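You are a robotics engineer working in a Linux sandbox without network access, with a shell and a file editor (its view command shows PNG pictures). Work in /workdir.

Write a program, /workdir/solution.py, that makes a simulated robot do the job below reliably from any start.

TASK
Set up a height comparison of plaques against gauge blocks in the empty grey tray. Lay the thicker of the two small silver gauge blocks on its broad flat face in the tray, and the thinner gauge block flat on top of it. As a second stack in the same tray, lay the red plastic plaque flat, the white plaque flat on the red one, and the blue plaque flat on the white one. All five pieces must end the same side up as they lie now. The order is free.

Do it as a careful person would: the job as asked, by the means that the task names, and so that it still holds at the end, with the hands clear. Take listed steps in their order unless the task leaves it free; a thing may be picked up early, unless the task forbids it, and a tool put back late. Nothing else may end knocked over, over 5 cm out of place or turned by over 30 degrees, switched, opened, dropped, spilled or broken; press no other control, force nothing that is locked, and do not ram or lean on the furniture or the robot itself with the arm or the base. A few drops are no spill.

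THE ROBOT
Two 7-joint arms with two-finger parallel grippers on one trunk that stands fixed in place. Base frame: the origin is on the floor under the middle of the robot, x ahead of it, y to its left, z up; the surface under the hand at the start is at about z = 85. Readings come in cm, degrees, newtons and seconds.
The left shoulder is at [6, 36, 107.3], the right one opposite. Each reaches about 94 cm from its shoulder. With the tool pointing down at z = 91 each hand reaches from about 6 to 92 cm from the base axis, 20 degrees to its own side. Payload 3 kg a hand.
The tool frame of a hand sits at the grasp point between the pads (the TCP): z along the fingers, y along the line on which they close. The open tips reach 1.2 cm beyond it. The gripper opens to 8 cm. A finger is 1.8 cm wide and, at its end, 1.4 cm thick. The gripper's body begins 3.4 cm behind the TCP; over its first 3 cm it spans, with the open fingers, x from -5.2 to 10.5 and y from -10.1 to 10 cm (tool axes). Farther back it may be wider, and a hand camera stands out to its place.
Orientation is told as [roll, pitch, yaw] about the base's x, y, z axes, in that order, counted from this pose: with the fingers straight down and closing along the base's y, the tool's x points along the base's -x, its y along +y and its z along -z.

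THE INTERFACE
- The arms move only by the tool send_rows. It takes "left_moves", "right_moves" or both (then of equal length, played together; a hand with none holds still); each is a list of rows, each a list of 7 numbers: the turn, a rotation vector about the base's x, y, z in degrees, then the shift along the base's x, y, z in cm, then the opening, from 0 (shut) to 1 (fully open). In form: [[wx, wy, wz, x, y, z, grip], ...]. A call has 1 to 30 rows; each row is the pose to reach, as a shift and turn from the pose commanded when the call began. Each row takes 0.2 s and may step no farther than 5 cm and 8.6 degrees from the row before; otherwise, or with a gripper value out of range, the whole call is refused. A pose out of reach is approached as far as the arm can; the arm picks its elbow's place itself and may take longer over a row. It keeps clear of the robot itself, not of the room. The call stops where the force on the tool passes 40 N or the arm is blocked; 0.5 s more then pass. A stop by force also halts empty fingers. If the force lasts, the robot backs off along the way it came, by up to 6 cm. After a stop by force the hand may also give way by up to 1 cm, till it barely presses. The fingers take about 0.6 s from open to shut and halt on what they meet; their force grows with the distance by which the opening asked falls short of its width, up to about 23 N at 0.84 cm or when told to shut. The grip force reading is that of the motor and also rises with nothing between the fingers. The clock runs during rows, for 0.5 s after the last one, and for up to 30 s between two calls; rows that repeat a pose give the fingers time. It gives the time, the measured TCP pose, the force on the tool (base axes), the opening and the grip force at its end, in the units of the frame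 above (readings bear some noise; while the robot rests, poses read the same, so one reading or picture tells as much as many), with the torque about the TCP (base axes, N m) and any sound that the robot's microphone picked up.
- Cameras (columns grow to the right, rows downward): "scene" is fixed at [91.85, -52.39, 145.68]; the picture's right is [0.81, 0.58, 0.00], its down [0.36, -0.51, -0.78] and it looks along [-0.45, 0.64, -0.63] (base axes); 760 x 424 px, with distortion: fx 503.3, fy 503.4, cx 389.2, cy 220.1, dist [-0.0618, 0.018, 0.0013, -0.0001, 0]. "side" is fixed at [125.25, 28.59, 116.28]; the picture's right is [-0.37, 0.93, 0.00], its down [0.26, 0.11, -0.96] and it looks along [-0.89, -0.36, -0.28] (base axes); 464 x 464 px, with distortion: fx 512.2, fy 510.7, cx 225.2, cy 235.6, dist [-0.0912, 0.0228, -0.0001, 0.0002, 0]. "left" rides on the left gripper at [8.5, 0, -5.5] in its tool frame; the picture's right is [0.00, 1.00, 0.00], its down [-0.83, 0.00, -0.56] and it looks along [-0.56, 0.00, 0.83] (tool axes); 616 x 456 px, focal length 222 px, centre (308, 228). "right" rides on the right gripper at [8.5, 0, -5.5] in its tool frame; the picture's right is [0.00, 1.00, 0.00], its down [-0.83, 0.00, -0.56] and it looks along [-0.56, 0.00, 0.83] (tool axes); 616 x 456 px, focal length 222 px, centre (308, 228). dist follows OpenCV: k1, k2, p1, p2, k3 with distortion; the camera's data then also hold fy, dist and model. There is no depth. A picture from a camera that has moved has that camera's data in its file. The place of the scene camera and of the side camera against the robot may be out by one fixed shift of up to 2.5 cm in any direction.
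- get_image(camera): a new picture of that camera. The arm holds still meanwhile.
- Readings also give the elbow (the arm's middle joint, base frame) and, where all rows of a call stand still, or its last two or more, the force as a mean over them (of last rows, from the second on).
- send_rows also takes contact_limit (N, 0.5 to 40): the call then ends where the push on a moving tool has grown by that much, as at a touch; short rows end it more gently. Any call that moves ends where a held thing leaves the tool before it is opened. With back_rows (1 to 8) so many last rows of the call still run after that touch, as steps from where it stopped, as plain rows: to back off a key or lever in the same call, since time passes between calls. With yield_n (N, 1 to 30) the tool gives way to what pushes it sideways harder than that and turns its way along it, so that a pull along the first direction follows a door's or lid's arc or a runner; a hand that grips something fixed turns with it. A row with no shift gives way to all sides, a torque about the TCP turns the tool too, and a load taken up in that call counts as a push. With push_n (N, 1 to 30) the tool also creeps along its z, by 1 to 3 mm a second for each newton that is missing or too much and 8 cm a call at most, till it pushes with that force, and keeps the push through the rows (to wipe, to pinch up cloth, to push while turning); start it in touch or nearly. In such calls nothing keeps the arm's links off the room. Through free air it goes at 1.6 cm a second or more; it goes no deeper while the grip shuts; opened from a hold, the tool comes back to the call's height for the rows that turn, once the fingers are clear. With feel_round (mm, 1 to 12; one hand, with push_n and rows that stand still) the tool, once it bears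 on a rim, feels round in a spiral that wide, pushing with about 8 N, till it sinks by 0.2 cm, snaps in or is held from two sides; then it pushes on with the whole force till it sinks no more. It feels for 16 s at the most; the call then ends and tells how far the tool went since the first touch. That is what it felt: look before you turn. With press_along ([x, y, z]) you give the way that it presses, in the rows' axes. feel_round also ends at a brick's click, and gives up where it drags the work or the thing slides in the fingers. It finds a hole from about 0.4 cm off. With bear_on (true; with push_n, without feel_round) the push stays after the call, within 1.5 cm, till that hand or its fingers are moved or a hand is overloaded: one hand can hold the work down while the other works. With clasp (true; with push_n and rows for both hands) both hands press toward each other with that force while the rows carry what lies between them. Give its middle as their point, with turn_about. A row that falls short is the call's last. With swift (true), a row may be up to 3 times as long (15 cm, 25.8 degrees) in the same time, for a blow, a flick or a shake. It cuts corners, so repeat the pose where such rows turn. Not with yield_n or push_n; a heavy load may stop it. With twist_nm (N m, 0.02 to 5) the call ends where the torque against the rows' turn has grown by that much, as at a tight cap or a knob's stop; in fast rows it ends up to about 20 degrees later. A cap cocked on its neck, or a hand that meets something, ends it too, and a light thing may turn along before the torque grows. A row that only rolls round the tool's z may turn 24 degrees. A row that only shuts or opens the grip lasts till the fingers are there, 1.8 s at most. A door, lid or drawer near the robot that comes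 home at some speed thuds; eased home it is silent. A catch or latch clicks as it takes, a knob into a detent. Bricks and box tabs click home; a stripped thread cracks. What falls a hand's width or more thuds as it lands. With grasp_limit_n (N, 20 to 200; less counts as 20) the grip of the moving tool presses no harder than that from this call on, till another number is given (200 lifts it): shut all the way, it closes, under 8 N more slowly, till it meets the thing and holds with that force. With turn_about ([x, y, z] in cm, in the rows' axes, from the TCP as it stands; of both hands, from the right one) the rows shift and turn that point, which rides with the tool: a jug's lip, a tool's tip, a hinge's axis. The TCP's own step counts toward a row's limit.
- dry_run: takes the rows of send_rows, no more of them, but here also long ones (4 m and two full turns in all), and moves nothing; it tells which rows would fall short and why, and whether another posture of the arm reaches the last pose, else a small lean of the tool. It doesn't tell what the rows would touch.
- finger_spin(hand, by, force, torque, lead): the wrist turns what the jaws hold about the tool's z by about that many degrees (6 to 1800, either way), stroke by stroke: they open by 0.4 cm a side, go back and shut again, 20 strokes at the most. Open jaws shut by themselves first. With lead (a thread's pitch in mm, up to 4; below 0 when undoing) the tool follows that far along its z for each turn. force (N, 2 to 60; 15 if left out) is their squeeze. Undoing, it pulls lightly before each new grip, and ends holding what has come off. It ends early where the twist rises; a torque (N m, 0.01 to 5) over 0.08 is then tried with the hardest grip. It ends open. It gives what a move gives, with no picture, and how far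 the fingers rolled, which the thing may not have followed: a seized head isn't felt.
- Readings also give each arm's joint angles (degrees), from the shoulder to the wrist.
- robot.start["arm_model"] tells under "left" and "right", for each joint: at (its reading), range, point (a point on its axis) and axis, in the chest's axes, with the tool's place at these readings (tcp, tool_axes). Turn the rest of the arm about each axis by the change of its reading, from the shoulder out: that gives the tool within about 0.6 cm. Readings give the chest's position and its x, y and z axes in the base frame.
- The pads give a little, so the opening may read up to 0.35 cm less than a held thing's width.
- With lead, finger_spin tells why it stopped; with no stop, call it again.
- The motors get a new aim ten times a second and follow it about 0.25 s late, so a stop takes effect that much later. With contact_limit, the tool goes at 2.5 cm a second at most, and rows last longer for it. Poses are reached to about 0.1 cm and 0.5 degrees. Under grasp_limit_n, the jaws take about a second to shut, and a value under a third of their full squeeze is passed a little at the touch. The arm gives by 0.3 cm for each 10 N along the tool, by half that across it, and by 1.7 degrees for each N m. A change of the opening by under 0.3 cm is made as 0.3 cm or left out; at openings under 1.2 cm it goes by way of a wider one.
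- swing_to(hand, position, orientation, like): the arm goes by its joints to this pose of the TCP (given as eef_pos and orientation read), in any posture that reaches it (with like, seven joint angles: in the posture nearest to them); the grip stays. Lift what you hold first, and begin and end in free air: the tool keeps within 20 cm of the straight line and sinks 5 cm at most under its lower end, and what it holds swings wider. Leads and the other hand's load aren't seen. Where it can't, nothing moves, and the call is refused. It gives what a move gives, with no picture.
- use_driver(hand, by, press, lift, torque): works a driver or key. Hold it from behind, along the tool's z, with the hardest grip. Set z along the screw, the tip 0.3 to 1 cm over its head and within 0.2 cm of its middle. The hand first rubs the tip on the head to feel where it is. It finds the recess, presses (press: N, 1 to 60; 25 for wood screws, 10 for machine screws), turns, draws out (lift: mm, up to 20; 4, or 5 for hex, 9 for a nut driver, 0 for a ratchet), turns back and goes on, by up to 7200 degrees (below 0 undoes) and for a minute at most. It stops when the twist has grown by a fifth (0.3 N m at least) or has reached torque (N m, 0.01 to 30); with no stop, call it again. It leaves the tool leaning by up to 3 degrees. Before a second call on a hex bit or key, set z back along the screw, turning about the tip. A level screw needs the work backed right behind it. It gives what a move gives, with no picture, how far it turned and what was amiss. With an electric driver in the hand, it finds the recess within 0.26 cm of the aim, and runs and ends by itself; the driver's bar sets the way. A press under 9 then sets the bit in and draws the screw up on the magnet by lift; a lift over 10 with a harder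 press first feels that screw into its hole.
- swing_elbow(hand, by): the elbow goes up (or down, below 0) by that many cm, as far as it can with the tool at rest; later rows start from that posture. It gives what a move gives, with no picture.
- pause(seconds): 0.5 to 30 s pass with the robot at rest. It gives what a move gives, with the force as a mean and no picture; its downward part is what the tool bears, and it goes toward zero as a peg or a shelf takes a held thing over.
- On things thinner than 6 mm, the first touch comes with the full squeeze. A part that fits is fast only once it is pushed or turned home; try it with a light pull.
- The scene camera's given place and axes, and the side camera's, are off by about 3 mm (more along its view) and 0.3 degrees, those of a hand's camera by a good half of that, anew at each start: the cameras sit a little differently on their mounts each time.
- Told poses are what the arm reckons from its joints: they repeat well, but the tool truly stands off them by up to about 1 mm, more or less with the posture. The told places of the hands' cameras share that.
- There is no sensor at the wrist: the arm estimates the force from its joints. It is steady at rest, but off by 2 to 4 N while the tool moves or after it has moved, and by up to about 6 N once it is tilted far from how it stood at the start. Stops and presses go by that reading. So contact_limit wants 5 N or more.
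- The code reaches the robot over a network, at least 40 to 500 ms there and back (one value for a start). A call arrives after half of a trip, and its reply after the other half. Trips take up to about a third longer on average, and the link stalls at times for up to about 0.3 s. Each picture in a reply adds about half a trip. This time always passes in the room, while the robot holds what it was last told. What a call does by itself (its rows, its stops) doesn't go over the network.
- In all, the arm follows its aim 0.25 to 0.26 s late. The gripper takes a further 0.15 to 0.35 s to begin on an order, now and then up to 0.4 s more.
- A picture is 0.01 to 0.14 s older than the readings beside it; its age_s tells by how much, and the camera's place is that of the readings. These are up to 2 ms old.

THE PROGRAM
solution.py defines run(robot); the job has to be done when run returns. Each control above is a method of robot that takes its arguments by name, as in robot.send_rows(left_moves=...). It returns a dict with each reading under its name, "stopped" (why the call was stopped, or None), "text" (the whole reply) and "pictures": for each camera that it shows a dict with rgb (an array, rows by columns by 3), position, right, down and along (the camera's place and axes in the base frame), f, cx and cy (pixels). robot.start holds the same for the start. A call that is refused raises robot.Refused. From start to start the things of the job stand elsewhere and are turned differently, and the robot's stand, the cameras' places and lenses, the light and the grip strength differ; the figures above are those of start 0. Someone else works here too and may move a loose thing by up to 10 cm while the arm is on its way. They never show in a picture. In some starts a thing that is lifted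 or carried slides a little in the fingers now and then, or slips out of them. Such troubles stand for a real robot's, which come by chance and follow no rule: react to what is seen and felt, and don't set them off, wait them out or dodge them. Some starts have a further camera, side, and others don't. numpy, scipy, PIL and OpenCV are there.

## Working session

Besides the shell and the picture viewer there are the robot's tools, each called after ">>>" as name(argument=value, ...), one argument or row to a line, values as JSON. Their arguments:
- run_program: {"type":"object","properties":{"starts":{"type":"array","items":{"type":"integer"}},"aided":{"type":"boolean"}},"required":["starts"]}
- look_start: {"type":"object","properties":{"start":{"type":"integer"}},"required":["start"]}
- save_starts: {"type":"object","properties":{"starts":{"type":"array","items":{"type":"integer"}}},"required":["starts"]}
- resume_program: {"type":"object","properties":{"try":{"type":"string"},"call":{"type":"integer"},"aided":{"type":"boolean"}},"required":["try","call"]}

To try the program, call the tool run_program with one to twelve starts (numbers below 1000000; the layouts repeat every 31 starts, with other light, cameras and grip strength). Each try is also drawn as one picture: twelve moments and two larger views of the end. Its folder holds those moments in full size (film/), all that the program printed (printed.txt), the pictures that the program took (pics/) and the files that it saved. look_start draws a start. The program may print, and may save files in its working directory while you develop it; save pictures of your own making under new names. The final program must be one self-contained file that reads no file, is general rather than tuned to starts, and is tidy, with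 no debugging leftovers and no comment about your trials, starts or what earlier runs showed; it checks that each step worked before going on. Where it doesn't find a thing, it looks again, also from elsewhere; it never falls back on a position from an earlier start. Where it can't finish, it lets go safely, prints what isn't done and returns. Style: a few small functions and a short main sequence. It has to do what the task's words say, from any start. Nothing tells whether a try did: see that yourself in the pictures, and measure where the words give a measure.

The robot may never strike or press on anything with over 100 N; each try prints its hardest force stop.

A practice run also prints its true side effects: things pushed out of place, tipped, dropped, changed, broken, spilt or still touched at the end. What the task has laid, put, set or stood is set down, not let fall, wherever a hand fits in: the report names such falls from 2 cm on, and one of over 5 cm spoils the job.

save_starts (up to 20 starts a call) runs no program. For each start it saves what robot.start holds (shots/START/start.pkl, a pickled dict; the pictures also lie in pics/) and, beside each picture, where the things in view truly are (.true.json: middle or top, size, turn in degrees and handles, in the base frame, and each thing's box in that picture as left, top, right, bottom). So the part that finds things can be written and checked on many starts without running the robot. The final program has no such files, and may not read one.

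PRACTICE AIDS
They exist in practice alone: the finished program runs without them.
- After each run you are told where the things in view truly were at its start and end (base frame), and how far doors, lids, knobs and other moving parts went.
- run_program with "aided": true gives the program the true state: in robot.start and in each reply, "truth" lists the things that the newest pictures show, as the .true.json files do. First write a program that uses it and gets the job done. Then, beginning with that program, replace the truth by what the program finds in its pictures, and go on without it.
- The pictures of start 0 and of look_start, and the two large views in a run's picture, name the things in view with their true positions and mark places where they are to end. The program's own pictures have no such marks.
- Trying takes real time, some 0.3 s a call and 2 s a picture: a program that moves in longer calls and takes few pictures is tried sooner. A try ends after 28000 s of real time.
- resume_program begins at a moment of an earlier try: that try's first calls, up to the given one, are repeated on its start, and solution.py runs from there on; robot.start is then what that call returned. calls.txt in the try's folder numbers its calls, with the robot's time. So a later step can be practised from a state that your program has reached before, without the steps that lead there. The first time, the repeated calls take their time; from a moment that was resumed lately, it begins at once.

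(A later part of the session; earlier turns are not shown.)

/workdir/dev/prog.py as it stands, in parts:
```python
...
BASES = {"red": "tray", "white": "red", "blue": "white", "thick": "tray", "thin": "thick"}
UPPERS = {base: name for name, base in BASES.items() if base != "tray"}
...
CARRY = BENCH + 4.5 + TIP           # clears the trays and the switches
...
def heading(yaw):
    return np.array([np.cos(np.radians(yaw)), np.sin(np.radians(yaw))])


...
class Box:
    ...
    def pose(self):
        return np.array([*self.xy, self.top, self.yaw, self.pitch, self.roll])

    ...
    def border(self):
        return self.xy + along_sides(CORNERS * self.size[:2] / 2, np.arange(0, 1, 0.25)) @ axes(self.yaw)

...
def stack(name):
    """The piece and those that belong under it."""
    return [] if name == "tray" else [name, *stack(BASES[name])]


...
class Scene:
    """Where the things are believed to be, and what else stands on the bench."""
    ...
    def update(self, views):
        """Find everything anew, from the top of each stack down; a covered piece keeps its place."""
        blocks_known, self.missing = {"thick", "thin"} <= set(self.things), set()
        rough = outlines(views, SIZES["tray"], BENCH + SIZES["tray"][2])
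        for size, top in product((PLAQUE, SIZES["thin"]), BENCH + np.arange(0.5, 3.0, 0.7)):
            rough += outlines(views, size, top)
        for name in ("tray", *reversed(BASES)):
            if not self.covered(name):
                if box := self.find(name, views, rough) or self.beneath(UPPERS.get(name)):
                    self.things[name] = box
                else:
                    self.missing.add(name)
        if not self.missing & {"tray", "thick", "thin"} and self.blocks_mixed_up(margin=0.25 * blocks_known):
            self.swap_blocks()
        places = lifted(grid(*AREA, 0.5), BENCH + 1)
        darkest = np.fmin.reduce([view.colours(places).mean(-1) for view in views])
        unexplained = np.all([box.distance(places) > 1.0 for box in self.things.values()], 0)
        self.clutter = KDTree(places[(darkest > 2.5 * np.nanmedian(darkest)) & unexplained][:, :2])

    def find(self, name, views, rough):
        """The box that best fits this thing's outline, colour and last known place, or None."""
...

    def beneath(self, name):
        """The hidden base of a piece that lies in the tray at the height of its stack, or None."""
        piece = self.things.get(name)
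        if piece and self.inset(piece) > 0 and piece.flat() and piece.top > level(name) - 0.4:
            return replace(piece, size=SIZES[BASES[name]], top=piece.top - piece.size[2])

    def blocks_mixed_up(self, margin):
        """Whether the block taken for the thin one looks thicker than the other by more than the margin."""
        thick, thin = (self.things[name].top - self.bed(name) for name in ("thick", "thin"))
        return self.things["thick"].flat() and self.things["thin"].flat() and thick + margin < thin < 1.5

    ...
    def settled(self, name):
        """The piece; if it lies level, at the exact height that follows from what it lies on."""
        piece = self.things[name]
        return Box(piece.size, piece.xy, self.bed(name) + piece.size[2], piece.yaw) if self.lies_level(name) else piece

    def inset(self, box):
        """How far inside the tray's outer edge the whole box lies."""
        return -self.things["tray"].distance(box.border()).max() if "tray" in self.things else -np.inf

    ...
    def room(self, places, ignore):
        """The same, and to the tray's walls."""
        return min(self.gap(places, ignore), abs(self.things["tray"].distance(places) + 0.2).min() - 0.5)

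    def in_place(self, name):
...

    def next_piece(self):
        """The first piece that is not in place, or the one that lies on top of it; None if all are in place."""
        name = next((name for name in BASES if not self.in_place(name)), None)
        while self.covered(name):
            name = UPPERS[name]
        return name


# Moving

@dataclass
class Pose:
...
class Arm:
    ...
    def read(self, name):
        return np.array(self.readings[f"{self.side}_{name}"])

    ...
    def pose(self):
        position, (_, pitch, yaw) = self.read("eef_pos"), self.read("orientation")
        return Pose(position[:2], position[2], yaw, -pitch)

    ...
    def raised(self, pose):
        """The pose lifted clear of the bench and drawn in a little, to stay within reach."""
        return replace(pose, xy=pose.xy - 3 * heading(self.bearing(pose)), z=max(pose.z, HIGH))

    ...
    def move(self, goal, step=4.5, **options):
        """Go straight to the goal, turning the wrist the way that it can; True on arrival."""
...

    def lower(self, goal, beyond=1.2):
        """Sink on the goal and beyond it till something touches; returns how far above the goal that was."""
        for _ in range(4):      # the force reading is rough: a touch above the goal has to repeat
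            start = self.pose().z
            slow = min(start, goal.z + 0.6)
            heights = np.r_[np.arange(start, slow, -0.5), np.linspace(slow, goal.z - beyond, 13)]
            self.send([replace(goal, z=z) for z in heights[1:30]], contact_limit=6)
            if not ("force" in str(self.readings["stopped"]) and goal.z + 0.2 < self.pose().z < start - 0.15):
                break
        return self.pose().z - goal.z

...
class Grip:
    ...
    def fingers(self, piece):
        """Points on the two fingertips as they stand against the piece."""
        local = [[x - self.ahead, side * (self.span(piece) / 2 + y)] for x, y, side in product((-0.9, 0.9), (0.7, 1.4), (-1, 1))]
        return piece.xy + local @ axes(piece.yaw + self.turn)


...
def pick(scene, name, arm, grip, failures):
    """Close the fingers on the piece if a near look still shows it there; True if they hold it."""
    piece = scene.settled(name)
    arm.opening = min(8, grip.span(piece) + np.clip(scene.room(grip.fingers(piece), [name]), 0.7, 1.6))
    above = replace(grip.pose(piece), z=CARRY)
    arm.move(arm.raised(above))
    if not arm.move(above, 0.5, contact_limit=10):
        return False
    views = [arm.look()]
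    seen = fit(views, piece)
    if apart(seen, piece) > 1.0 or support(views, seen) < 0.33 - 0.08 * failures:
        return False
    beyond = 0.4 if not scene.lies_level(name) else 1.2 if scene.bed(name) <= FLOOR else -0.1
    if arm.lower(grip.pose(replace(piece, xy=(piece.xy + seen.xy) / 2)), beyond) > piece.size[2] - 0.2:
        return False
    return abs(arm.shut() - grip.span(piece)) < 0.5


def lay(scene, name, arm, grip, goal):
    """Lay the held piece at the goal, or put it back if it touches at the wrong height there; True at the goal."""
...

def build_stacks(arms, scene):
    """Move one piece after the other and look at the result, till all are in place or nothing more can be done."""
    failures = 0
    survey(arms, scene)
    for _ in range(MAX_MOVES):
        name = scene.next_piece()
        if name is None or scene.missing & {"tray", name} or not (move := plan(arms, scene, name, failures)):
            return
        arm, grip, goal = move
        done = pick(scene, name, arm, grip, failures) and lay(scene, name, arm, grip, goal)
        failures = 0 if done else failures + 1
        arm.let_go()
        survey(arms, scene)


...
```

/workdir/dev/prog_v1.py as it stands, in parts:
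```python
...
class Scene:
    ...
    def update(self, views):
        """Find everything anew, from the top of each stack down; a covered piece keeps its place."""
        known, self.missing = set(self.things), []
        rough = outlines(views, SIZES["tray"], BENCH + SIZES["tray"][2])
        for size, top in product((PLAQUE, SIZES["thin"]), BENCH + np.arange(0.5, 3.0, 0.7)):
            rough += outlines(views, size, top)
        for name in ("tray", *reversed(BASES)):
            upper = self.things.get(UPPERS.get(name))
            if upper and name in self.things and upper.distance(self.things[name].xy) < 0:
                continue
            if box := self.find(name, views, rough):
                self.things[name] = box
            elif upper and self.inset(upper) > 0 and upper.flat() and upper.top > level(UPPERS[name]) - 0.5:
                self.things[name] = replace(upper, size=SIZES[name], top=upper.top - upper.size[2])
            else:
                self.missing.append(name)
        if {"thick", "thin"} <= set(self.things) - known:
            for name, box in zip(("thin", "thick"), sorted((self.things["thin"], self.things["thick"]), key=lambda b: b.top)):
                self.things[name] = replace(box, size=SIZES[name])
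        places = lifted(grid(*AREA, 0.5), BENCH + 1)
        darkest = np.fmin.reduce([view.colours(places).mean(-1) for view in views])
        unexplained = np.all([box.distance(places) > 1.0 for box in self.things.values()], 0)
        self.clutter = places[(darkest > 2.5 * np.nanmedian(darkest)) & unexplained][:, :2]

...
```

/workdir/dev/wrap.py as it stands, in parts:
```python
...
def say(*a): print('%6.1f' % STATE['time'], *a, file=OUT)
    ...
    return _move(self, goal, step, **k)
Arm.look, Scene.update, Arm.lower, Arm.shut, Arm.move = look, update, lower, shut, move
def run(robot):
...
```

View /tmp/m.png

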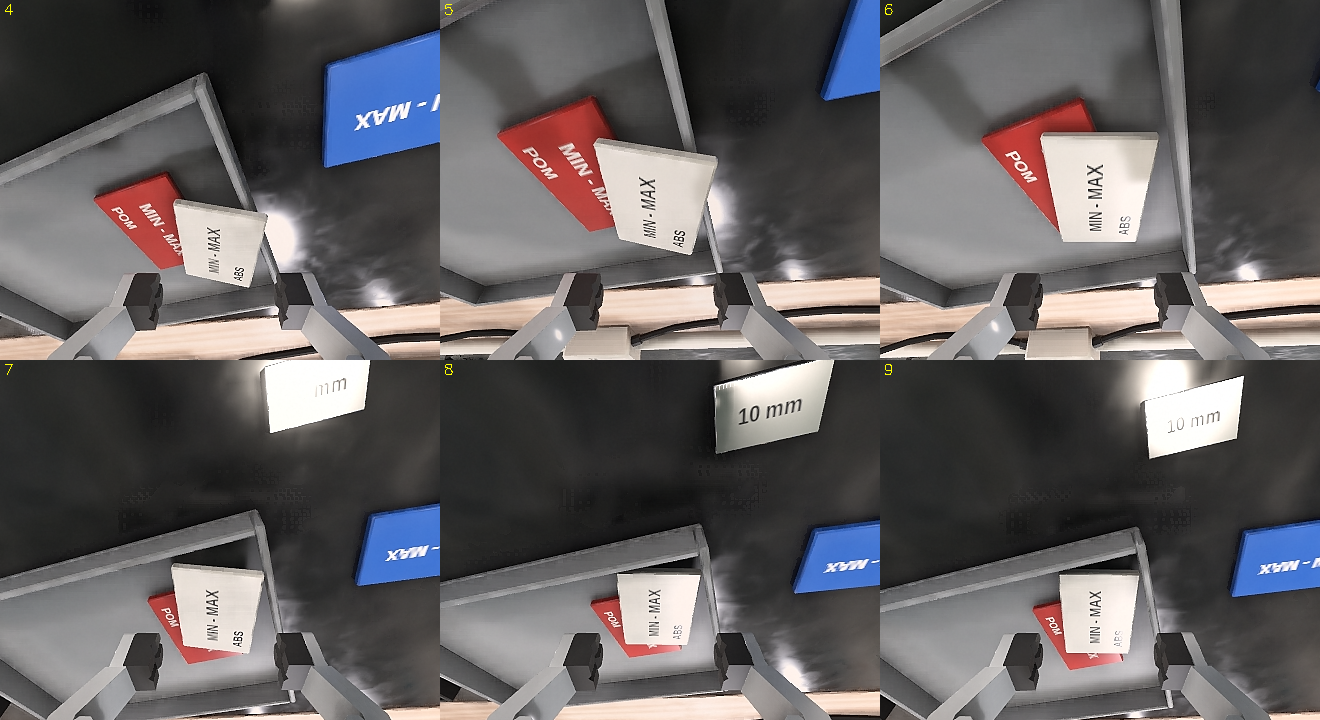

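```bash
cd /workdir/dev && grep -E "^ *(381.3|429.2) +thick" ../runs/012_start29/log.txt | cut -c1-90; grep -E "^ *(156.1|201.9) +blue" ../runs/012_start7/log.txt | cut -c1-90; cp prog.py prog_v2.py; python3 - <<'EOF'
s=open('prog.py').read()
s=s.replace("if box := self.find(name, views, rough) or self.beneath(UPPERS.get(name)):","if box := self.find(name, views, rough):")
old=s[s.index('    def beneath(self'):s.index('    def blocks_mixed_up')]
s=s.replace(old,'')
old=s[s.index('    def next_piece(self'):s.index('\n\n# Moving')]
new='''    def next_piece(self):
        """The first piece that is not in place, unless one that belongs above it has to leave the tray first."""
        first = next((name for name in BASES if not self.in_place(name)), None)
        in_tray = [name for name in BASES if name not in self.missing and self.inset(self.things[name]) > 0]
        return next((name for name in reversed(in_tray) if first in stack(name)), first)
'''
s=s.replace(old,new)
s=s.replace('''    def lower(self, goal, beyond=1.2):''','''    def approach(self, goal):
        """Come down over the goal from above, stopping at any touch; True on arrival."""
        above = replace(goal, z=CARRY)
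        self.move(self.raised(above))
        return self.move(above, 0.5, contact_limit=10)

    def lower(self, goal, beyond=1.2):''')
s=s.replace('''    above = replace(grip.pose(piece), z=CARRY)
    arm.move(arm.raised(above))
    if not arm.move(above, 0.5, contact_limit=10):
        return False
''','''    if not arm.approach(grip.pose(piece)):
        return False
''')
s=s.replace('''def build_stacks(arms, scene):''','''def slide_clear(scene, name, arm, grip):
    """Press the shut fingers on a piece that they cannot get round, and slide it toward more room."""
    piece = scene.settled(name)
    shift = max((3 * heading(way) for way in range(0, 360, 45)), key=lambda by: scene.room(piece.border() + by, stack(name)))
    pose, arm.opening = grip.pose(replace(piece, xy=piece.xy + shift / 6, top=piece.top + piece.size[2])), 0
    if arm.approach(pose) and arm.lower(pose) < 0.7:
        arm.move(replace(arm.pose(), xy=pose.xy + shift), 0.3, push_n=5)
        scene.things[name] = replace(scene.things[name], xy=piece.xy + shift)


def build_stacks(arms, scene):''')
s=s.replace('''        done = pick(scene, name, arm, grip, failures) and lay(scene, name, arm, grip, goal)
        failures = 0 if done else failures + 1
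''','''        failures += 1
        if failures % 3 == 0 and scene.room(grip.fingers(scene.things[name]), [name]) < 0.7:
            slide_clear(scene, name, arm, grip)
        elif pick(scene, name, arm, grip, failures - 1) and lay(scene, name, arm, grip, goal):
            failures = 0
''')
open('prog.py','w').write(s)
w=open('wrap.py').read()
w=w.replace("Arm.look, Scene.update, Arm.lower, Arm.shut, Arm.move = look","""_slide = slide_clear
def slide_clear(scene, name, arm, grip):
    a = scene.things[name].xy; _slide(scene, name, arm, grip); say('  SLIDE', a, scene.things[name].xy, arm.read('eef_pos'), arm.read('wrist_force'))
Arm.look, Scene.update, Arm.lower, Arm.shut, Arm.move = look""")
open('wrap.py','w').write(w)
EOF
cat prog.py wrap.py > ../solution.py; awk '$2>550 && $2<560' ../runs/012_start20/calls.txt
```

```text
 381.3     thick [50.7  13.32 86.   38.09  0.    0.  ] s0.87  [e0.13 a-0 z86.0 t0]
 429.2     thick [46.51 10.33 85.97 37.93  0.    0.  ] s0.83  [e0.13 a1 z86.0 t0]
 156.1     blue [62.12 18.17 85.49 24.05  0.    0.  ] s0.87  [e0.14 a-0 z85.5 t0]
 201.9     blue [56.32 17.13 85.43 24.18  0.    0.  ] s0.89  [e0.18 a-0 z85.5 t0]
272 550.7 s send_rows
273 550.9 s get_image
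274 552.6 s send_rows
275 552.8 s get_image
276 555.1 s send_rows
277 556.6 s swing_elbow
```

>>> resume_program(
  try="012_start20",
  call=277,
  aided=true,
)

```text
start 20: the program ran to its end; ended at 1661 s after 531 calls; force stops 0; side effects: none; picture: runs/013_start20/film.png
truly, at the start (base frame, cm): gauge block middle [68.9, 8.7, 85.5], turned 98.0 degrees; tested sample tray top [83.4, -1.3, 85.4], turned 101.0 degrees; gauge block middle [56.3, 0.3, 85.2], turned 103.0 degrees; test plaque middle [54.6, -19.9, 85.2], turned -28.0 degrees; test plaque middle [83.2, 16.4, 85.2], turned 99.0 degrees; test plaque middle [76.1, 16.2, 85.2], turned -85.0 degrees; white door switch plunger middle [79.0, -20.9, 88.7], slid to -0.0 (shut 0.0, open 0.8); thickness gauge zero button middle [80.1, 48.4, 97.6], slid to -0.0 (shut 0.0, open 0.3); grey door switch plunger middle [79.1, -26.6, 88.7], slid to -0.0 (shut 0.0, open 0.8); door switch middle [79.0, -20.9, 86.7], turned -95.0 degrees; lamp module middle [89.0, 30.0, 86.1], turned -90.0 degrees; door switch middle [79.1, -26.6, 86.7], turned -85.0 degrees; thickness gauge spindle middle [82.0, 50.0, 100.7], slid to -0.0 (shut 0.0, open 3.5); black door switch plunger middle [78.4, -33.2, 88.7], slid to -0.0 (shut 0.0, open 0.8); sample tray middle [83.4, -1.3, 86.1], turned 101.0 degrees; thickness gauge on button middle [80.1, 51.6, 97.6], slid to -0.0 (shut 0.0, open 0.3)
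truly, at the end (base frame, cm): gauge block middle [81.1, -9.4, 85.9], turned 101.0 degrees; tested sample tray top [83.4, -2.4, 85.4], turned 101.0 degrees; gauge block middle [81.5, -9.4, 86.6], turned 101.0 degrees; test plaque middle [80.5, 2.8, 85.6], turned -7.0 degrees; test plaque middle [80.5, 2.8, 86.1], turned 173.0 degrees; test plaque middle [80.3, 2.8, 86.6], turned 173.0 degrees; life tester preset dial middle [53.9, -66.2, 108.5], turned to 0.0 degrees (shut 0.0, open 120.0); abrader power switch middle [58.2, 67.6, 91.1], turned to -7.0 degrees (shut -7.0, open 7.0); life tester ram middle [59.1, -72.0, 101.2], slid to -0.0 (shut 0.0, open 6.0)
truly, parts that move: white door switch plunger slides from 0 (shut) to 8 (open) mm: -0 at the start, -0 to -0 on the way, -0 at the end; thickness gauge zero button slides from 0 (shut) to 3 (open) mm: -0 at the start, -0 to -0 on the way, -0 at the end; grey door switch plunger slides from 0 (shut) to 8 (open) mm: -0 at the start, -0 to -0 on the way, -0 at the end; thickness gauge spindle slides from 0 (shut) to 35 (open) mm: -0 at the start, -0 to -0 on the way, -0 at the end; black door switch plunger slides from 0 (shut) to 8 (open) mm: -0 at the start, -0 to -0 on the way, -0 at the end; thickness gauge on button slides from 0 (shut) to 3 (open) mm: -0 at the start, -0 to -0 on the way, -0 at the end; second white door switch plunger slides from 0 (shut) to 8 (open) mm: -0 at the start, -0 to -0 on the way, -0 at the end; second grey door switch plunger slides from 0 (shut) to 8 (open) mm: -0 at the start, -0 to -0 on the way, -0 at the end
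Both stacks are in place.
```

```bash
cd /workdir/dev; ./brief.sh ../runs/013_start20 | cut -c1-230 | head -50; head -7 ../runs/013_start20/log.txt | cut -c1-120
```

```text
== ../runs/013_start20
584.3 SURVEY 1 8 missing {'red'}
 618.0 SURVEY 2 16 missing {'red'}
 663.2 SURVEY 3 24 missing {'red'}
663.2 white f0 left t180 a1.1 l0 RELAY: near s0.69/0.05 low 0.95 PICK-FAILED
 728.8 SURVEY 4 8 missing {'red'}
 761.3 SURVEY 5 16 missing {'red'}
 803.3 SURVEY 6 24 missing {'red'}
803.3 white f1 left t90 a0.7 l0 RELAY: near s0.62/0.10 low 0.97 PICK-FAILED
 873.1 SURVEY 7 8 missing {'red'}
 908.1 SURVEY 8 16 missing {'red'}
 950.9 SURVEY 9 24 missing {'red'}
950.9 white f2 left t180 a1.1 l0 RELAY: low -0.33 <REACH left [79.63, 2.87, 87.62] reach, approached as far as the arm can: row 7 (row 7: the arm is stretched; short by 0.2 cm and 0> <SLIDE [79.04 4.37] [81.17 2.25] [79.63 2.87 87
1021.4 SURVEY 10 8 missing {'red'}
1055.5 SURVEY 11 16 missing {'red'}
1100.8 SURVEY 12 24 missing {'red'}
1100.8 white f3 left t180 a-2.0 l14 RELAY: near s0.63/0.11 low -0.38 w4.43 low -0.03
1185.0 white f0 left t180 a-1.1 l7 : near s0.75/0.02 low 0.01 w4.39 low 0.05
1257.7 blue f0 left t180 a0.0 l0 RELAY: near s0.74/0.15 low -0.01 w4.39 low -0.02
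1326.5 blue f0 left t180 a-1.1 l7 : near s0.16/0.72 PICK-FAILED
1379.3 blue f1 right t0 a0.0 l0 RELAY: near s0.67/0.06 low 0.02 w4.39 low -0.01
1449.3 blue f0 left t0 a-1.1 l7 : near s0.43/0.08 low -0.01 w4.39 low -0.02
1519.4 thick f0 right t0 a0.0 l0 : near s0.67/0.04 low 0.08 w1.94 low 0.09
1589.1 thin f0 right t0 a0.0 l0 : near s0.73/0.09 low 0.03 w1.89 low 0.04
 584.3 SURVEY 1 8 missing {'red'}
 584.3     tray [ 83.57  -2.63  87.2  100.78   0.     0.  ] s0.74  [e0.29 a0 z0.0 t]
 584.3     thin [ 56.32   0.31  85.74 102.73   0.     0.  ] s0.91  [e0.03 a0 z85.5 t0]
 584.3     thick [68.92  8.69 86.4  98.24 -0.38  1.35] s0.88  [e0.02 a-0 z86.0 t0]
 584.3     blue [76.06 16.19 85.84 94.79  0.39  0.64] s0.85  [e0.04 a0 z85.5 t0]
 584.3     white [ 78.98   4.38  86.7  175.47  -1.73  -1.18] s0.83  [e0.12 a-0 z86.4 t0]
 618.0 SURVEY 2 16 missing {'red'}
```

```bash
cd /workdir/dev && sed -n '/^def stack/,$p' prog.py
```

```text
def stack(name):
    """The piece and those that belong under it."""
    return [] if name == "tray" else [name, *stack(BASES[name])]


def level(name):
    """The height of the piece's top face in the finished stack."""
    return FLOOR + sum(SIZES[member][2] for member in stack(name))


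class Scene:
    """Where the things are believed to be, and what else stands on the bench."""

    def __init__(self):
        self.things, self.missing, self.clutter = {}, set(SIZES), None

    def update(self, views):
        """Find everything anew, from the top of each stack down; a covered piece keeps its place."""
        blocks_known, self.missing = {"thick", "thin"} <= set(self.things), set()
        rough = outlines(views, SIZES["tray"], BENCH + SIZES["tray"][2])
        for size, top in product((PLAQUE, SIZES["thin"]), BENCH + np.arange(0.5, 3.0, 0.7)):
            rough += outlines(views, size, top)
        for name in ("tray", *reversed(BASES)):
            if not self.covered(name):
                if box := self.find(name, views, rough):
                    self.things[name] = box
                else:
                    self.missing.add(name)
        if not self.missing & {"tray", "thick", "thin"} and self.blocks_mixed_up(margin=0.25 * blocks_known):
            self.swap_blocks()
        places = lifted(grid(*AREA, 0.5), BENCH + 1)
        darkest = np.fmin.reduce([view.colours(places).mean(-1) for view in views])
        unexplained = np.all([box.distance(places) > 1.0 for box in self.things.values()], 0)
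        self.clutter = KDTree(places[(darkest > 2.5 * np.nanmedian(darkest)) & unexplained][:, :2])

    def find(self, name, views, rough):
        """The box that best fits this thing's outline, colour and last known place, or None."""
        size, seeds = SIZES[name], []
        rough = sorted(((score - self.doubt(name, box), box) for score, box in rough if box.size[0] == size[0]),
                       key=lambda pair: -pair[0])
        for _, box in rough[:80]:
            if len(seeds) < 5 and all(apart(box, seed) > 1 for seed in seeds) and looks_like(name, views, box):
                seeds.append(box)
        seeds += [self.things[name]] if name in self.things else []
        score, box = self.best_fit(name, views, seeds)
        return self.best_fit(name, views, [box])[1] if score > 0.33 else None

    def best_fit(self, name, views, seeds):
        """Fit these rough boxes, lying flat and tilted; returns the best one's score and box."""
        size = SIZES["thin" if name == "thick" else name]       # one model for both blocks, so that their heights compare
        boxes = [fit(views, Box(size, seed.xy, seed.top, seed.yaw), 0 if name == "tray" else 0.5) for seed in seeds]
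        boxes += [fit(views, replace(seed, size=size), 0.5, 12) for seed in seeds if name != "tray"]
        scored = [(support(views, box) - self.doubt(name, box), replace(box, size=SIZES[name]))
                  for box in boxes if looks_like(name, views, box)]
        return max(scored, key=lambda pair: pair[0], default=(0, None))

    def doubt(self, name, box):
        """What speaks against this box being the named thing: distance, tilt, or the other block lying there."""
        doubt = 0.004 * box.tilt() + (0.015 * min(apart(box, self.things[name]), 15) if name in self.things else 0)
        other = self.things.get({"thick": "thin", "thin": "thick"}.get(name))
        if other and apart(box, other) < 1.2:
            stacked = name == "thin" and self.inset(other) > 0
            doubt += 1.2 * max(0, other.top + 0.45 - box.top) if stacked else 1
        return doubt

    def covered(self, name):
        piece, upper = self.things.get(name), self.things.get(UPPERS.get(name))
        return bool(piece and upper and upper.distance(piece.xy) < 0 and upper.top > piece.top + 0.1)

    def blocks_mixed_up(self, margin):
        """Whether the block taken for the thin one looks thicker than the other by more than the margin."""
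        thick, thin = (self.things[name].top - self.bed(name) for name in ("thick", "thin"))
        return self.things["thick"].flat() and self.things["thin"].flat() and thick + margin < thin < 1.5

    def swap_blocks(self):
        thick, thin = self.things["thick"], self.things["thin"]
        self.things.update(thick=replace(thin, size=thick.size), thin=replace(thick, size=thin.size))

    def bed(self, name):
        """The height of the bench, the tray's floor or the pieces under this piece's middle."""
        piece = self.things[name]
        under = [box for other, box in self.things.items() if other != "tray" and box.top < piece.top]
        return ((FLOOR if self.things["tray"].distance(piece.xy) < 0 else BENCH)
                + sum(box.size[2] for box in under if box.distance(piece.xy) < 0))

    def lies_level(self, name):
        piece = self.things[name]
        return piece.flat() and piece.top - piece.size[2] < self.bed(name) + 0.7

    def settled(self, name):
        """The piece; if it lies level, at the exact height that follows from what it lies on."""
        piece = self.things[name]
        return Box(piece.size, piece.xy, self.bed(name) + piece.size[2], piece.yaw) if self.lies_level(name) else piece

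    def inset(self, box):
        """How far inside the tray's outer edge the whole box lies."""
        return -self.things["tray"].distance(box.border()).max() if "tray" in self.things else -np.inf

    def gap(self, places, ignore):
        """The least distance from these places to the clutter and the pieces, but for the ignored ones."""
        others = [box.distance(places).min() for name, box in self.things.items() if name not in ("tray", *ignore)]
        return min([np.min(self.clutter.query(places)[0]), *others])

    def room(self, places, ignore):
        """The same, and to the tray's walls."""
        return min(self.gap(places, ignore), abs(self.things["tray"].distance(places) + 0.2).min() - 0.5)

    def in_place(self, name):
        if self.missing & {"tray", name} or not self.lies_level(name):
            return False
        piece, base = self.things[name], self.things.get(BASES[name])
        if BASES[name] != "tray":
            return (self.in_place(BASES[name]) and self.covered(BASES[name])
                    and apart(piece, base) < 0.7 and abs(wrap(piece.yaw - base.yaw)) < 10)
        plaques = [self.things[other] for other in stack("blue") if name == "thick" and other in self.things]
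        return self.inset(piece) > 1.5 and all(box.distance(piece.border()).min() > 1 for box in plaques)

    def next_piece(self):
        """The first piece that is not in place, unless one that belongs above it has to leave the tray first."""
        first = next((name for name in BASES if not self.in_place(name)), None)
        in_tray = [name for name in BASES if name not in self.missing and self.inset(self.things[name]) > 0]
        return next((name for name in reversed(in_tray) if first in stack(name)), first)


# Moving

@dataclass
class Pose:
    """A TCP pose: fingers down and turned by yaw, their tips leaning forward by lean."""
    xy: np.ndarray
    z: float
    yaw: float = 0.0
    lean: float = 0.0

    def rotation(self):
        return Rotation.from_euler("yz", [-self.lean, self.yaw], degrees=True)


class Arm:
    def __init__(self, robot, side):
        self.robot, self.side, self.readings, self.opening = robot, side, robot.start, 8.0
        self.outward = 1 if side == "left" else -1
        self.shoulder = np.add(robot.start["chest position"], robot.start["arm_model"][side]["point"][0])

    def read(self, name):
        return np.array(self.readings[f"{self.side}_{name}"])

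    def rotation(self):
        return Rotation.from_euler("xyz", self.read("orientation"), degrees=True)

    def pose(self):
        position, (_, pitch, yaw) = self.read("eef_pos"), self.read("orientation")
        return Pose(position[:2], position[2], yaw, -pitch)

    def holding(self):
        return self.opening == 0 and self.read("gripper_width") > 1

    def bearing(self, pose):
        return np.degrees(np.arctan2(pose.xy[1] - self.shoulder[1], pose.xy[0] - self.shoulder[0]))

    def effort(self, pose):
        """A cost that grows toward the end of the arm's reach and is infinite beyond it or the wrist's range."""
        lean = np.radians(pose.lean)
        down = np.array([*np.sin(lean) * heading(pose.yaw), -np.cos(lean)])
        flange = np.array([*pose.xy, pose.z]) - 20.7 * down - self.shoulder
        along = flange @ down
        stretch = np.hypot(np.sqrt(flange @ flange - along ** 2) - 8.8, along)
        if stretch > MAX_STRETCH or abs(wrap(pose.yaw - self.bearing(pose), 360)) > 108:
            return np.inf
        return max(0, stretch - 68) ** 2 / 4

    def raised(self, pose):
        """The pose lifted clear of the bench and drawn in a little, to stay within reach."""
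        return replace(pose, xy=pose.xy - 3 * heading(self.bearing(pose)), z=max(pose.z, HIGH))

    def send(self, poses, **options):
        """Play these poses as rows; True if nothing stopped them."""
        back, here = self.rotation().inv(), self.read("eef_pos")
        rows = np.array([[*(pose.rotation() * back).as_rotvec(degrees=True), *([*pose.xy, pose.z] - here), self.opening / 8]
                         for pose in poses])
        self.readings = self.robot.send_rows(**{f"{self.side}_moves": rows.tolist()}, **options)
        return not self.readings["stopped"]

    def move(self, goal, step=4.5, **options):
        """Go straight to the goal, turning the wrist the way that it can; True on arrival."""
        bearing = self.bearing(goal)
        ends = np.array([[*pose.xy, pose.z, bearing + wrap(pose.yaw - bearing, 360), pose.lean] for pose in (self.pose(), goal)])
        way = ends[1] - ends[0]
        count = int(max(np.linalg.norm(way[:3]) / step, np.linalg.norm(way[3:]) / 7.5)) + 1
        poses = [Pose(row[:2], *row[2:]) for row in np.linspace(*ends, count + 1)[1:]]
        return (all(self.send(poses[first:first + 30], **options) for first in range(0, count, 30))
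                and apart(self.pose(), goal) < 0.5)

    def approach(self, goal):
        """Come down over the goal from above, stopping at any touch; True on arrival."""
        above = replace(goal, z=CARRY)
        self.move(self.raised(above))
        return self.move(above, 0.5, contact_limit=10)

    def lower(self, goal, beyond=1.2):
        """Sink on the goal and beyond it till something touches; returns how far above the goal that was."""
        for _ in range(4):      # the force reading is rough: a touch above the goal has to repeat
            start = self.pose().z
            slow = min(start, goal.z + 0.6)
            heights = np.r_[np.arange(start, slow, -0.5), np.linspace(slow, goal.z - beyond, 13)]
            self.send([replace(goal, z=z) for z in heights[1:30]], contact_limit=6)
            if not ("force" in str(self.readings["stopped"]) and goal.z + 0.2 < self.pose().z < start - 0.15):
                break
        return self.pose().z - goal.z

    def carry(self, goal):
        """Lift, move over the goal and lower; returns how far above it the touch was, or inf if it did not get there."""
        arrived = self.move(replace(self.pose(), z=CARRY), 1.5) and self.move(replace(goal, z=CARRY), 2.5)
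        return self.lower(goal) if arrived else np.inf

    def shut(self):
        """Close the fingers; returns the width at which they halt."""
        self.opening = 0
        self.readings = self.robot.send_rows(**{f"{self.side}_moves": [[0] * 7]})
        return self.read("gripper_width")

    def let_go(self, resting=True):
        """Open the fingers a little and rise; a piece that does not rest yet is set down first."""
        if self.holding() and not resting:
            self.lower(replace(self.pose(), z=BENCH + TIP))
        if self.holding():
            self.opening = min(8, self.read("gripper_width") + 1.1)
            self.send([replace(self.pose(), z=self.pose().z + 0.12)] * 4)
        if self.pose().z < CARRY - 0.5:
            self.move(replace(self.pose(), z=CARRY), 1.5)

    def park(self):
        """Rise, open the hand and draw it back, out of the other arm's way and with the elbow up."""
        home, self.opening = Pose(np.array([36, 35 * self.outward]), BENCH + 27), 8.0
        if self.pose().z < HIGH - 1:
            self.move(self.raised(self.pose()))
        if apart(self.pose(), home) > 1:
            self.move(home)
            self.readings = self.robot.swing_elbow(hand=self.side, by=20)

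    def look(self):
        picture = self.robot.get_image(camera=self.side)["pictures"][self.side]
        profile = np.array([[-0.3, -1.6], [1.8, -1.6], [3.1, 2.4], [3.1, 4.0], [-0.3, 4.0]])
        finger = np.array([[x, self.read("gripper_width") / 2 + y, z] for x in (-1.3, 1.3) for y, z in profile])
        body = np.array(list(product((-3, 3), (-11, 11), (3.6, 7))))
        return View(picture, [self.rotation().apply(part) + self.read("eef_pos") for part in (finger, finger * [1, -1, 1], body)])


# Planning

@dataclass
class Grip:
    """How a piece is held: the hand's turn against it, how far its middle lies ahead, and the hand's lean."""
    turn: float
    ahead: float
    lean: float

    def span(self, piece):
        return piece.size[0] if self.turn % 180 else piece.size[1]

    def pose(self, piece):
        """The hand's pose with its fingertips level with the piece's underside."""
        yaw, lean = piece.yaw + self.turn, np.radians(self.lean)
        return Pose(piece.xy - (self.ahead + TIP * np.sin(lean)) * heading(yaw),
                    piece.top - piece.size[2] + TIP * np.cos(lean) + 0.9 * np.sin(lean), yaw, self.lean)

    def fingers(self, piece):
        """Points on the two fingertips as they stand against the piece."""
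        local = [[x - self.ahead, side * (self.span(piece) / 2 + y)] for x, y, side in product((-0.9, 0.9), (0.7, 1.4), (-1, 1))]
        return piece.xy + local @ axes(piece.yaw + self.turn)


def grips(piece):
    """The ways to hold a piece, each with a cost: best across its middle, upright and closing on the level."""
    for turn, share, lean in product((0, 90, 180, 270), (0, 0.15, -0.15, 0.28, -0.28), (0, 7, 14)):
        length, slope = (piece.size[1], piece.pitch) if turn % 180 else (piece.size[0], piece.roll)
        yield 1.5 * (turn % 180 > 0) + 10 * share ** 2 + 0.4 * lean + 0.01 * slope ** 2, Grip(turn, share * length, lean)


def final_places(scene, name):
    """Where this piece may end: on its base, or anywhere in the tray that leaves room for the fingers."""
    size, base = SIZES[name], scene.things.get(BASES[name])
    if BASES[name] != "tray":
        return [Box(size, base.xy, level(name), base.yaw)] if scene.in_place(BASES[name]) else []
    margins = np.array(size[:2]) / 2 + [3.0, 3.3]
    places = [Box(size, base.xy + shares * (np.array(base.size[:2]) / 2 - margin) @ axes(base.yaw), level(name), base.yaw + turn)
              for shares in product((-1, -0.5, 0, 0.5, 1), (-1, 0, 1)) for turn, margin in ((0, margins), (90, margins[::-1]))]
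    return [place for place in places if scene.gap(place.border(), [name]) > 2]


def free_place(scene, name):
    """A clear spot on the bench where a piece can be laid flat and either hand can take it up again."""
    def merit(xy):
        return min(scene.gap(xy, [name]), scene.things["tray"].distance(xy), 8) - 0.05 * np.linalg.norm(xy - MIDDLE)
    return Box(SIZES[name], max(grid(MIDDLE - 12, MIDDLE + 13, 2).reshape(-1, 2), key=merit), BENCH + SIZES[name][2], 0)


def plan(arms, scene, name, failures):
    """The best arm, grip and place for this piece's next move, or None; failures make it try other ways."""
    def crowding(grip, box, ignore):
        return 8 * max(0, 1.2 - scene.room(grip.fingers(box), ignore)) ** 2

    piece, spot = scene.settled(name), free_place(scene, name)
    goals = [(6 + 20 * (apart(piece, spot) < 4), replace(spot, yaw=yaw)) for yaw in (0, 90, 180, 270)]
    if scene.lies_level(name):
        goals += [(0.1 * np.linalg.norm(place.xy - MIDDLE), replace(place, yaw=place.yaw + flip))
                  for place, flip in product(final_places(scene, name), (0, 180))]
    least, best = np.inf, None
    for arm, (cost, grip) in product(arms, grips(piece)):
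        cost += arm.effort(grip.pose(piece)) + crowding(grip, piece, [name]) + RANDOM.uniform(0, 2 * failures)
        for extra, goal in goals if cost < least else []:
            total = cost + extra + arm.effort(replace(grip.pose(goal), z=CARRY)) + crowding(grip, goal, stack(name))
            if total < least:
                least, best = total, (arm, grip, goal)
    return best


# Handling

def survey(arms, scene):
    """Look the bench over with each hand in turn, and again from elsewhere while something is missing."""
    views = []
    for arm in arms:
        arm.park()
    for tour in TOURS:
        for arm in arms:
            for x, outward, z, yaw in tour:
                arm.move(Pose(np.array([x, outward * arm.outward]), z, yaw * arm.outward))
                views.append(arm.look())
            arm.park()
        scene.update(views)
        if not scene.missing:
            return


def pick(scene, name, arm, grip, failures):
    """Close the fingers on the piece if a near look still shows it there; True if they hold it."""
    piece = scene.settled(name)
    arm.opening = min(8, grip.span(piece) + np.clip(scene.room(grip.fingers(piece), [name]), 0.7, 1.6))
    if not arm.approach(grip.pose(piece)):
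        return False
    views = [arm.look()]
    seen = fit(views, piece)
    if apart(seen, piece) > 1.0 or support(views, seen) < 0.33 - 0.08 * failures:
        return False
    beyond = 0.4 if not scene.lies_level(name) else 1.2 if scene.bed(name) <= FLOOR else -0.1
    if arm.lower(grip.pose(replace(piece, xy=(piece.xy + seen.xy) / 2)), beyond) > piece.size[2] - 0.2:
        return False
    return abs(arm.shut() - grip.span(piece)) < 0.5


def lay(scene, name, arm, grip, goal):
    """Lay the held piece at the goal, or put it back if it touches at the wrong height there; True at the goal."""
    height = arm.carry(grip.pose(goal))
    fits = -0.35 < height < 0.7 if scene.lies_level(name) else height < 2
    place, resting = goal, fits
    if not fits and arm.shut() > 1:
        place = scene.settled(name)
        resting = arm.carry(grip.pose(place)) < 2
    scene.things[name] = replace(place, xy=place.xy + arm.pose().xy - grip.pose(place).xy)
    arm.let_go(resting)
    if name == "thin" and -0.8 < height <= -0.35:       # the lower block is too thin
        scene.swap_blocks()
    return fits


def slide_clear(scene, name, arm, grip):
    """Press the shut fingers on a piece that they cannot get round, and slide it toward more room."""
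    piece = scene.settled(name)
    shift = max((3 * heading(way) for way in range(0, 360, 45)), key=lambda by: scene.room(piece.border() + by, stack(name)))
    pose, arm.opening = grip.pose(replace(piece, xy=piece.xy + shift / 6, top=piece.top + piece.size[2])), 0
    if arm.approach(pose) and arm.lower(pose) < 0.7:
        arm.move(replace(arm.pose(), xy=pose.xy + shift), 0.3, push_n=5)
        scene.things[name] = replace(scene.things[name], xy=piece.xy + shift)


def build_stacks(arms, scene):
    """Move one piece after the other and look at the result, till all are in place or nothing more can be done."""
    failures = 0
    survey(arms, scene)
    for _ in range(MAX_MOVES):
        name = scene.next_piece()
        if name is None or scene.missing & {"tray", name} or not (move := plan(arms, scene, name, failures)):
            return
        arm, grip, goal = move
        failures += 1
        if failures % 3 == 0 and scene.room(grip.fingers(scene.things[name]), [name]) < 0.7:
            slide_clear(scene, name, arm, grip)
        elif pick(scene, name, arm, grip, failures - 1) and lay(scene, name, arm, grip, goal):
            failures = 0
        arm.let_go()
        survey(arms, scene)


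def run(robot):
    arms, scene = [Arm(robot, "left"), Arm(robot, "right")], Scene()
    try:
        build_stacks(arms, scene)
    except robot.Refused as refusal:
        print("The robot refused a call:", refusal)
        for arm in arms:
            arm.let_go(resting=False)
            arm.park()
    undone = [name for name in BASES if not scene.in_place(name)]
    print("Not seen in place: " + ", ".join(undone) if undone else "Both stacks are in place.")
```

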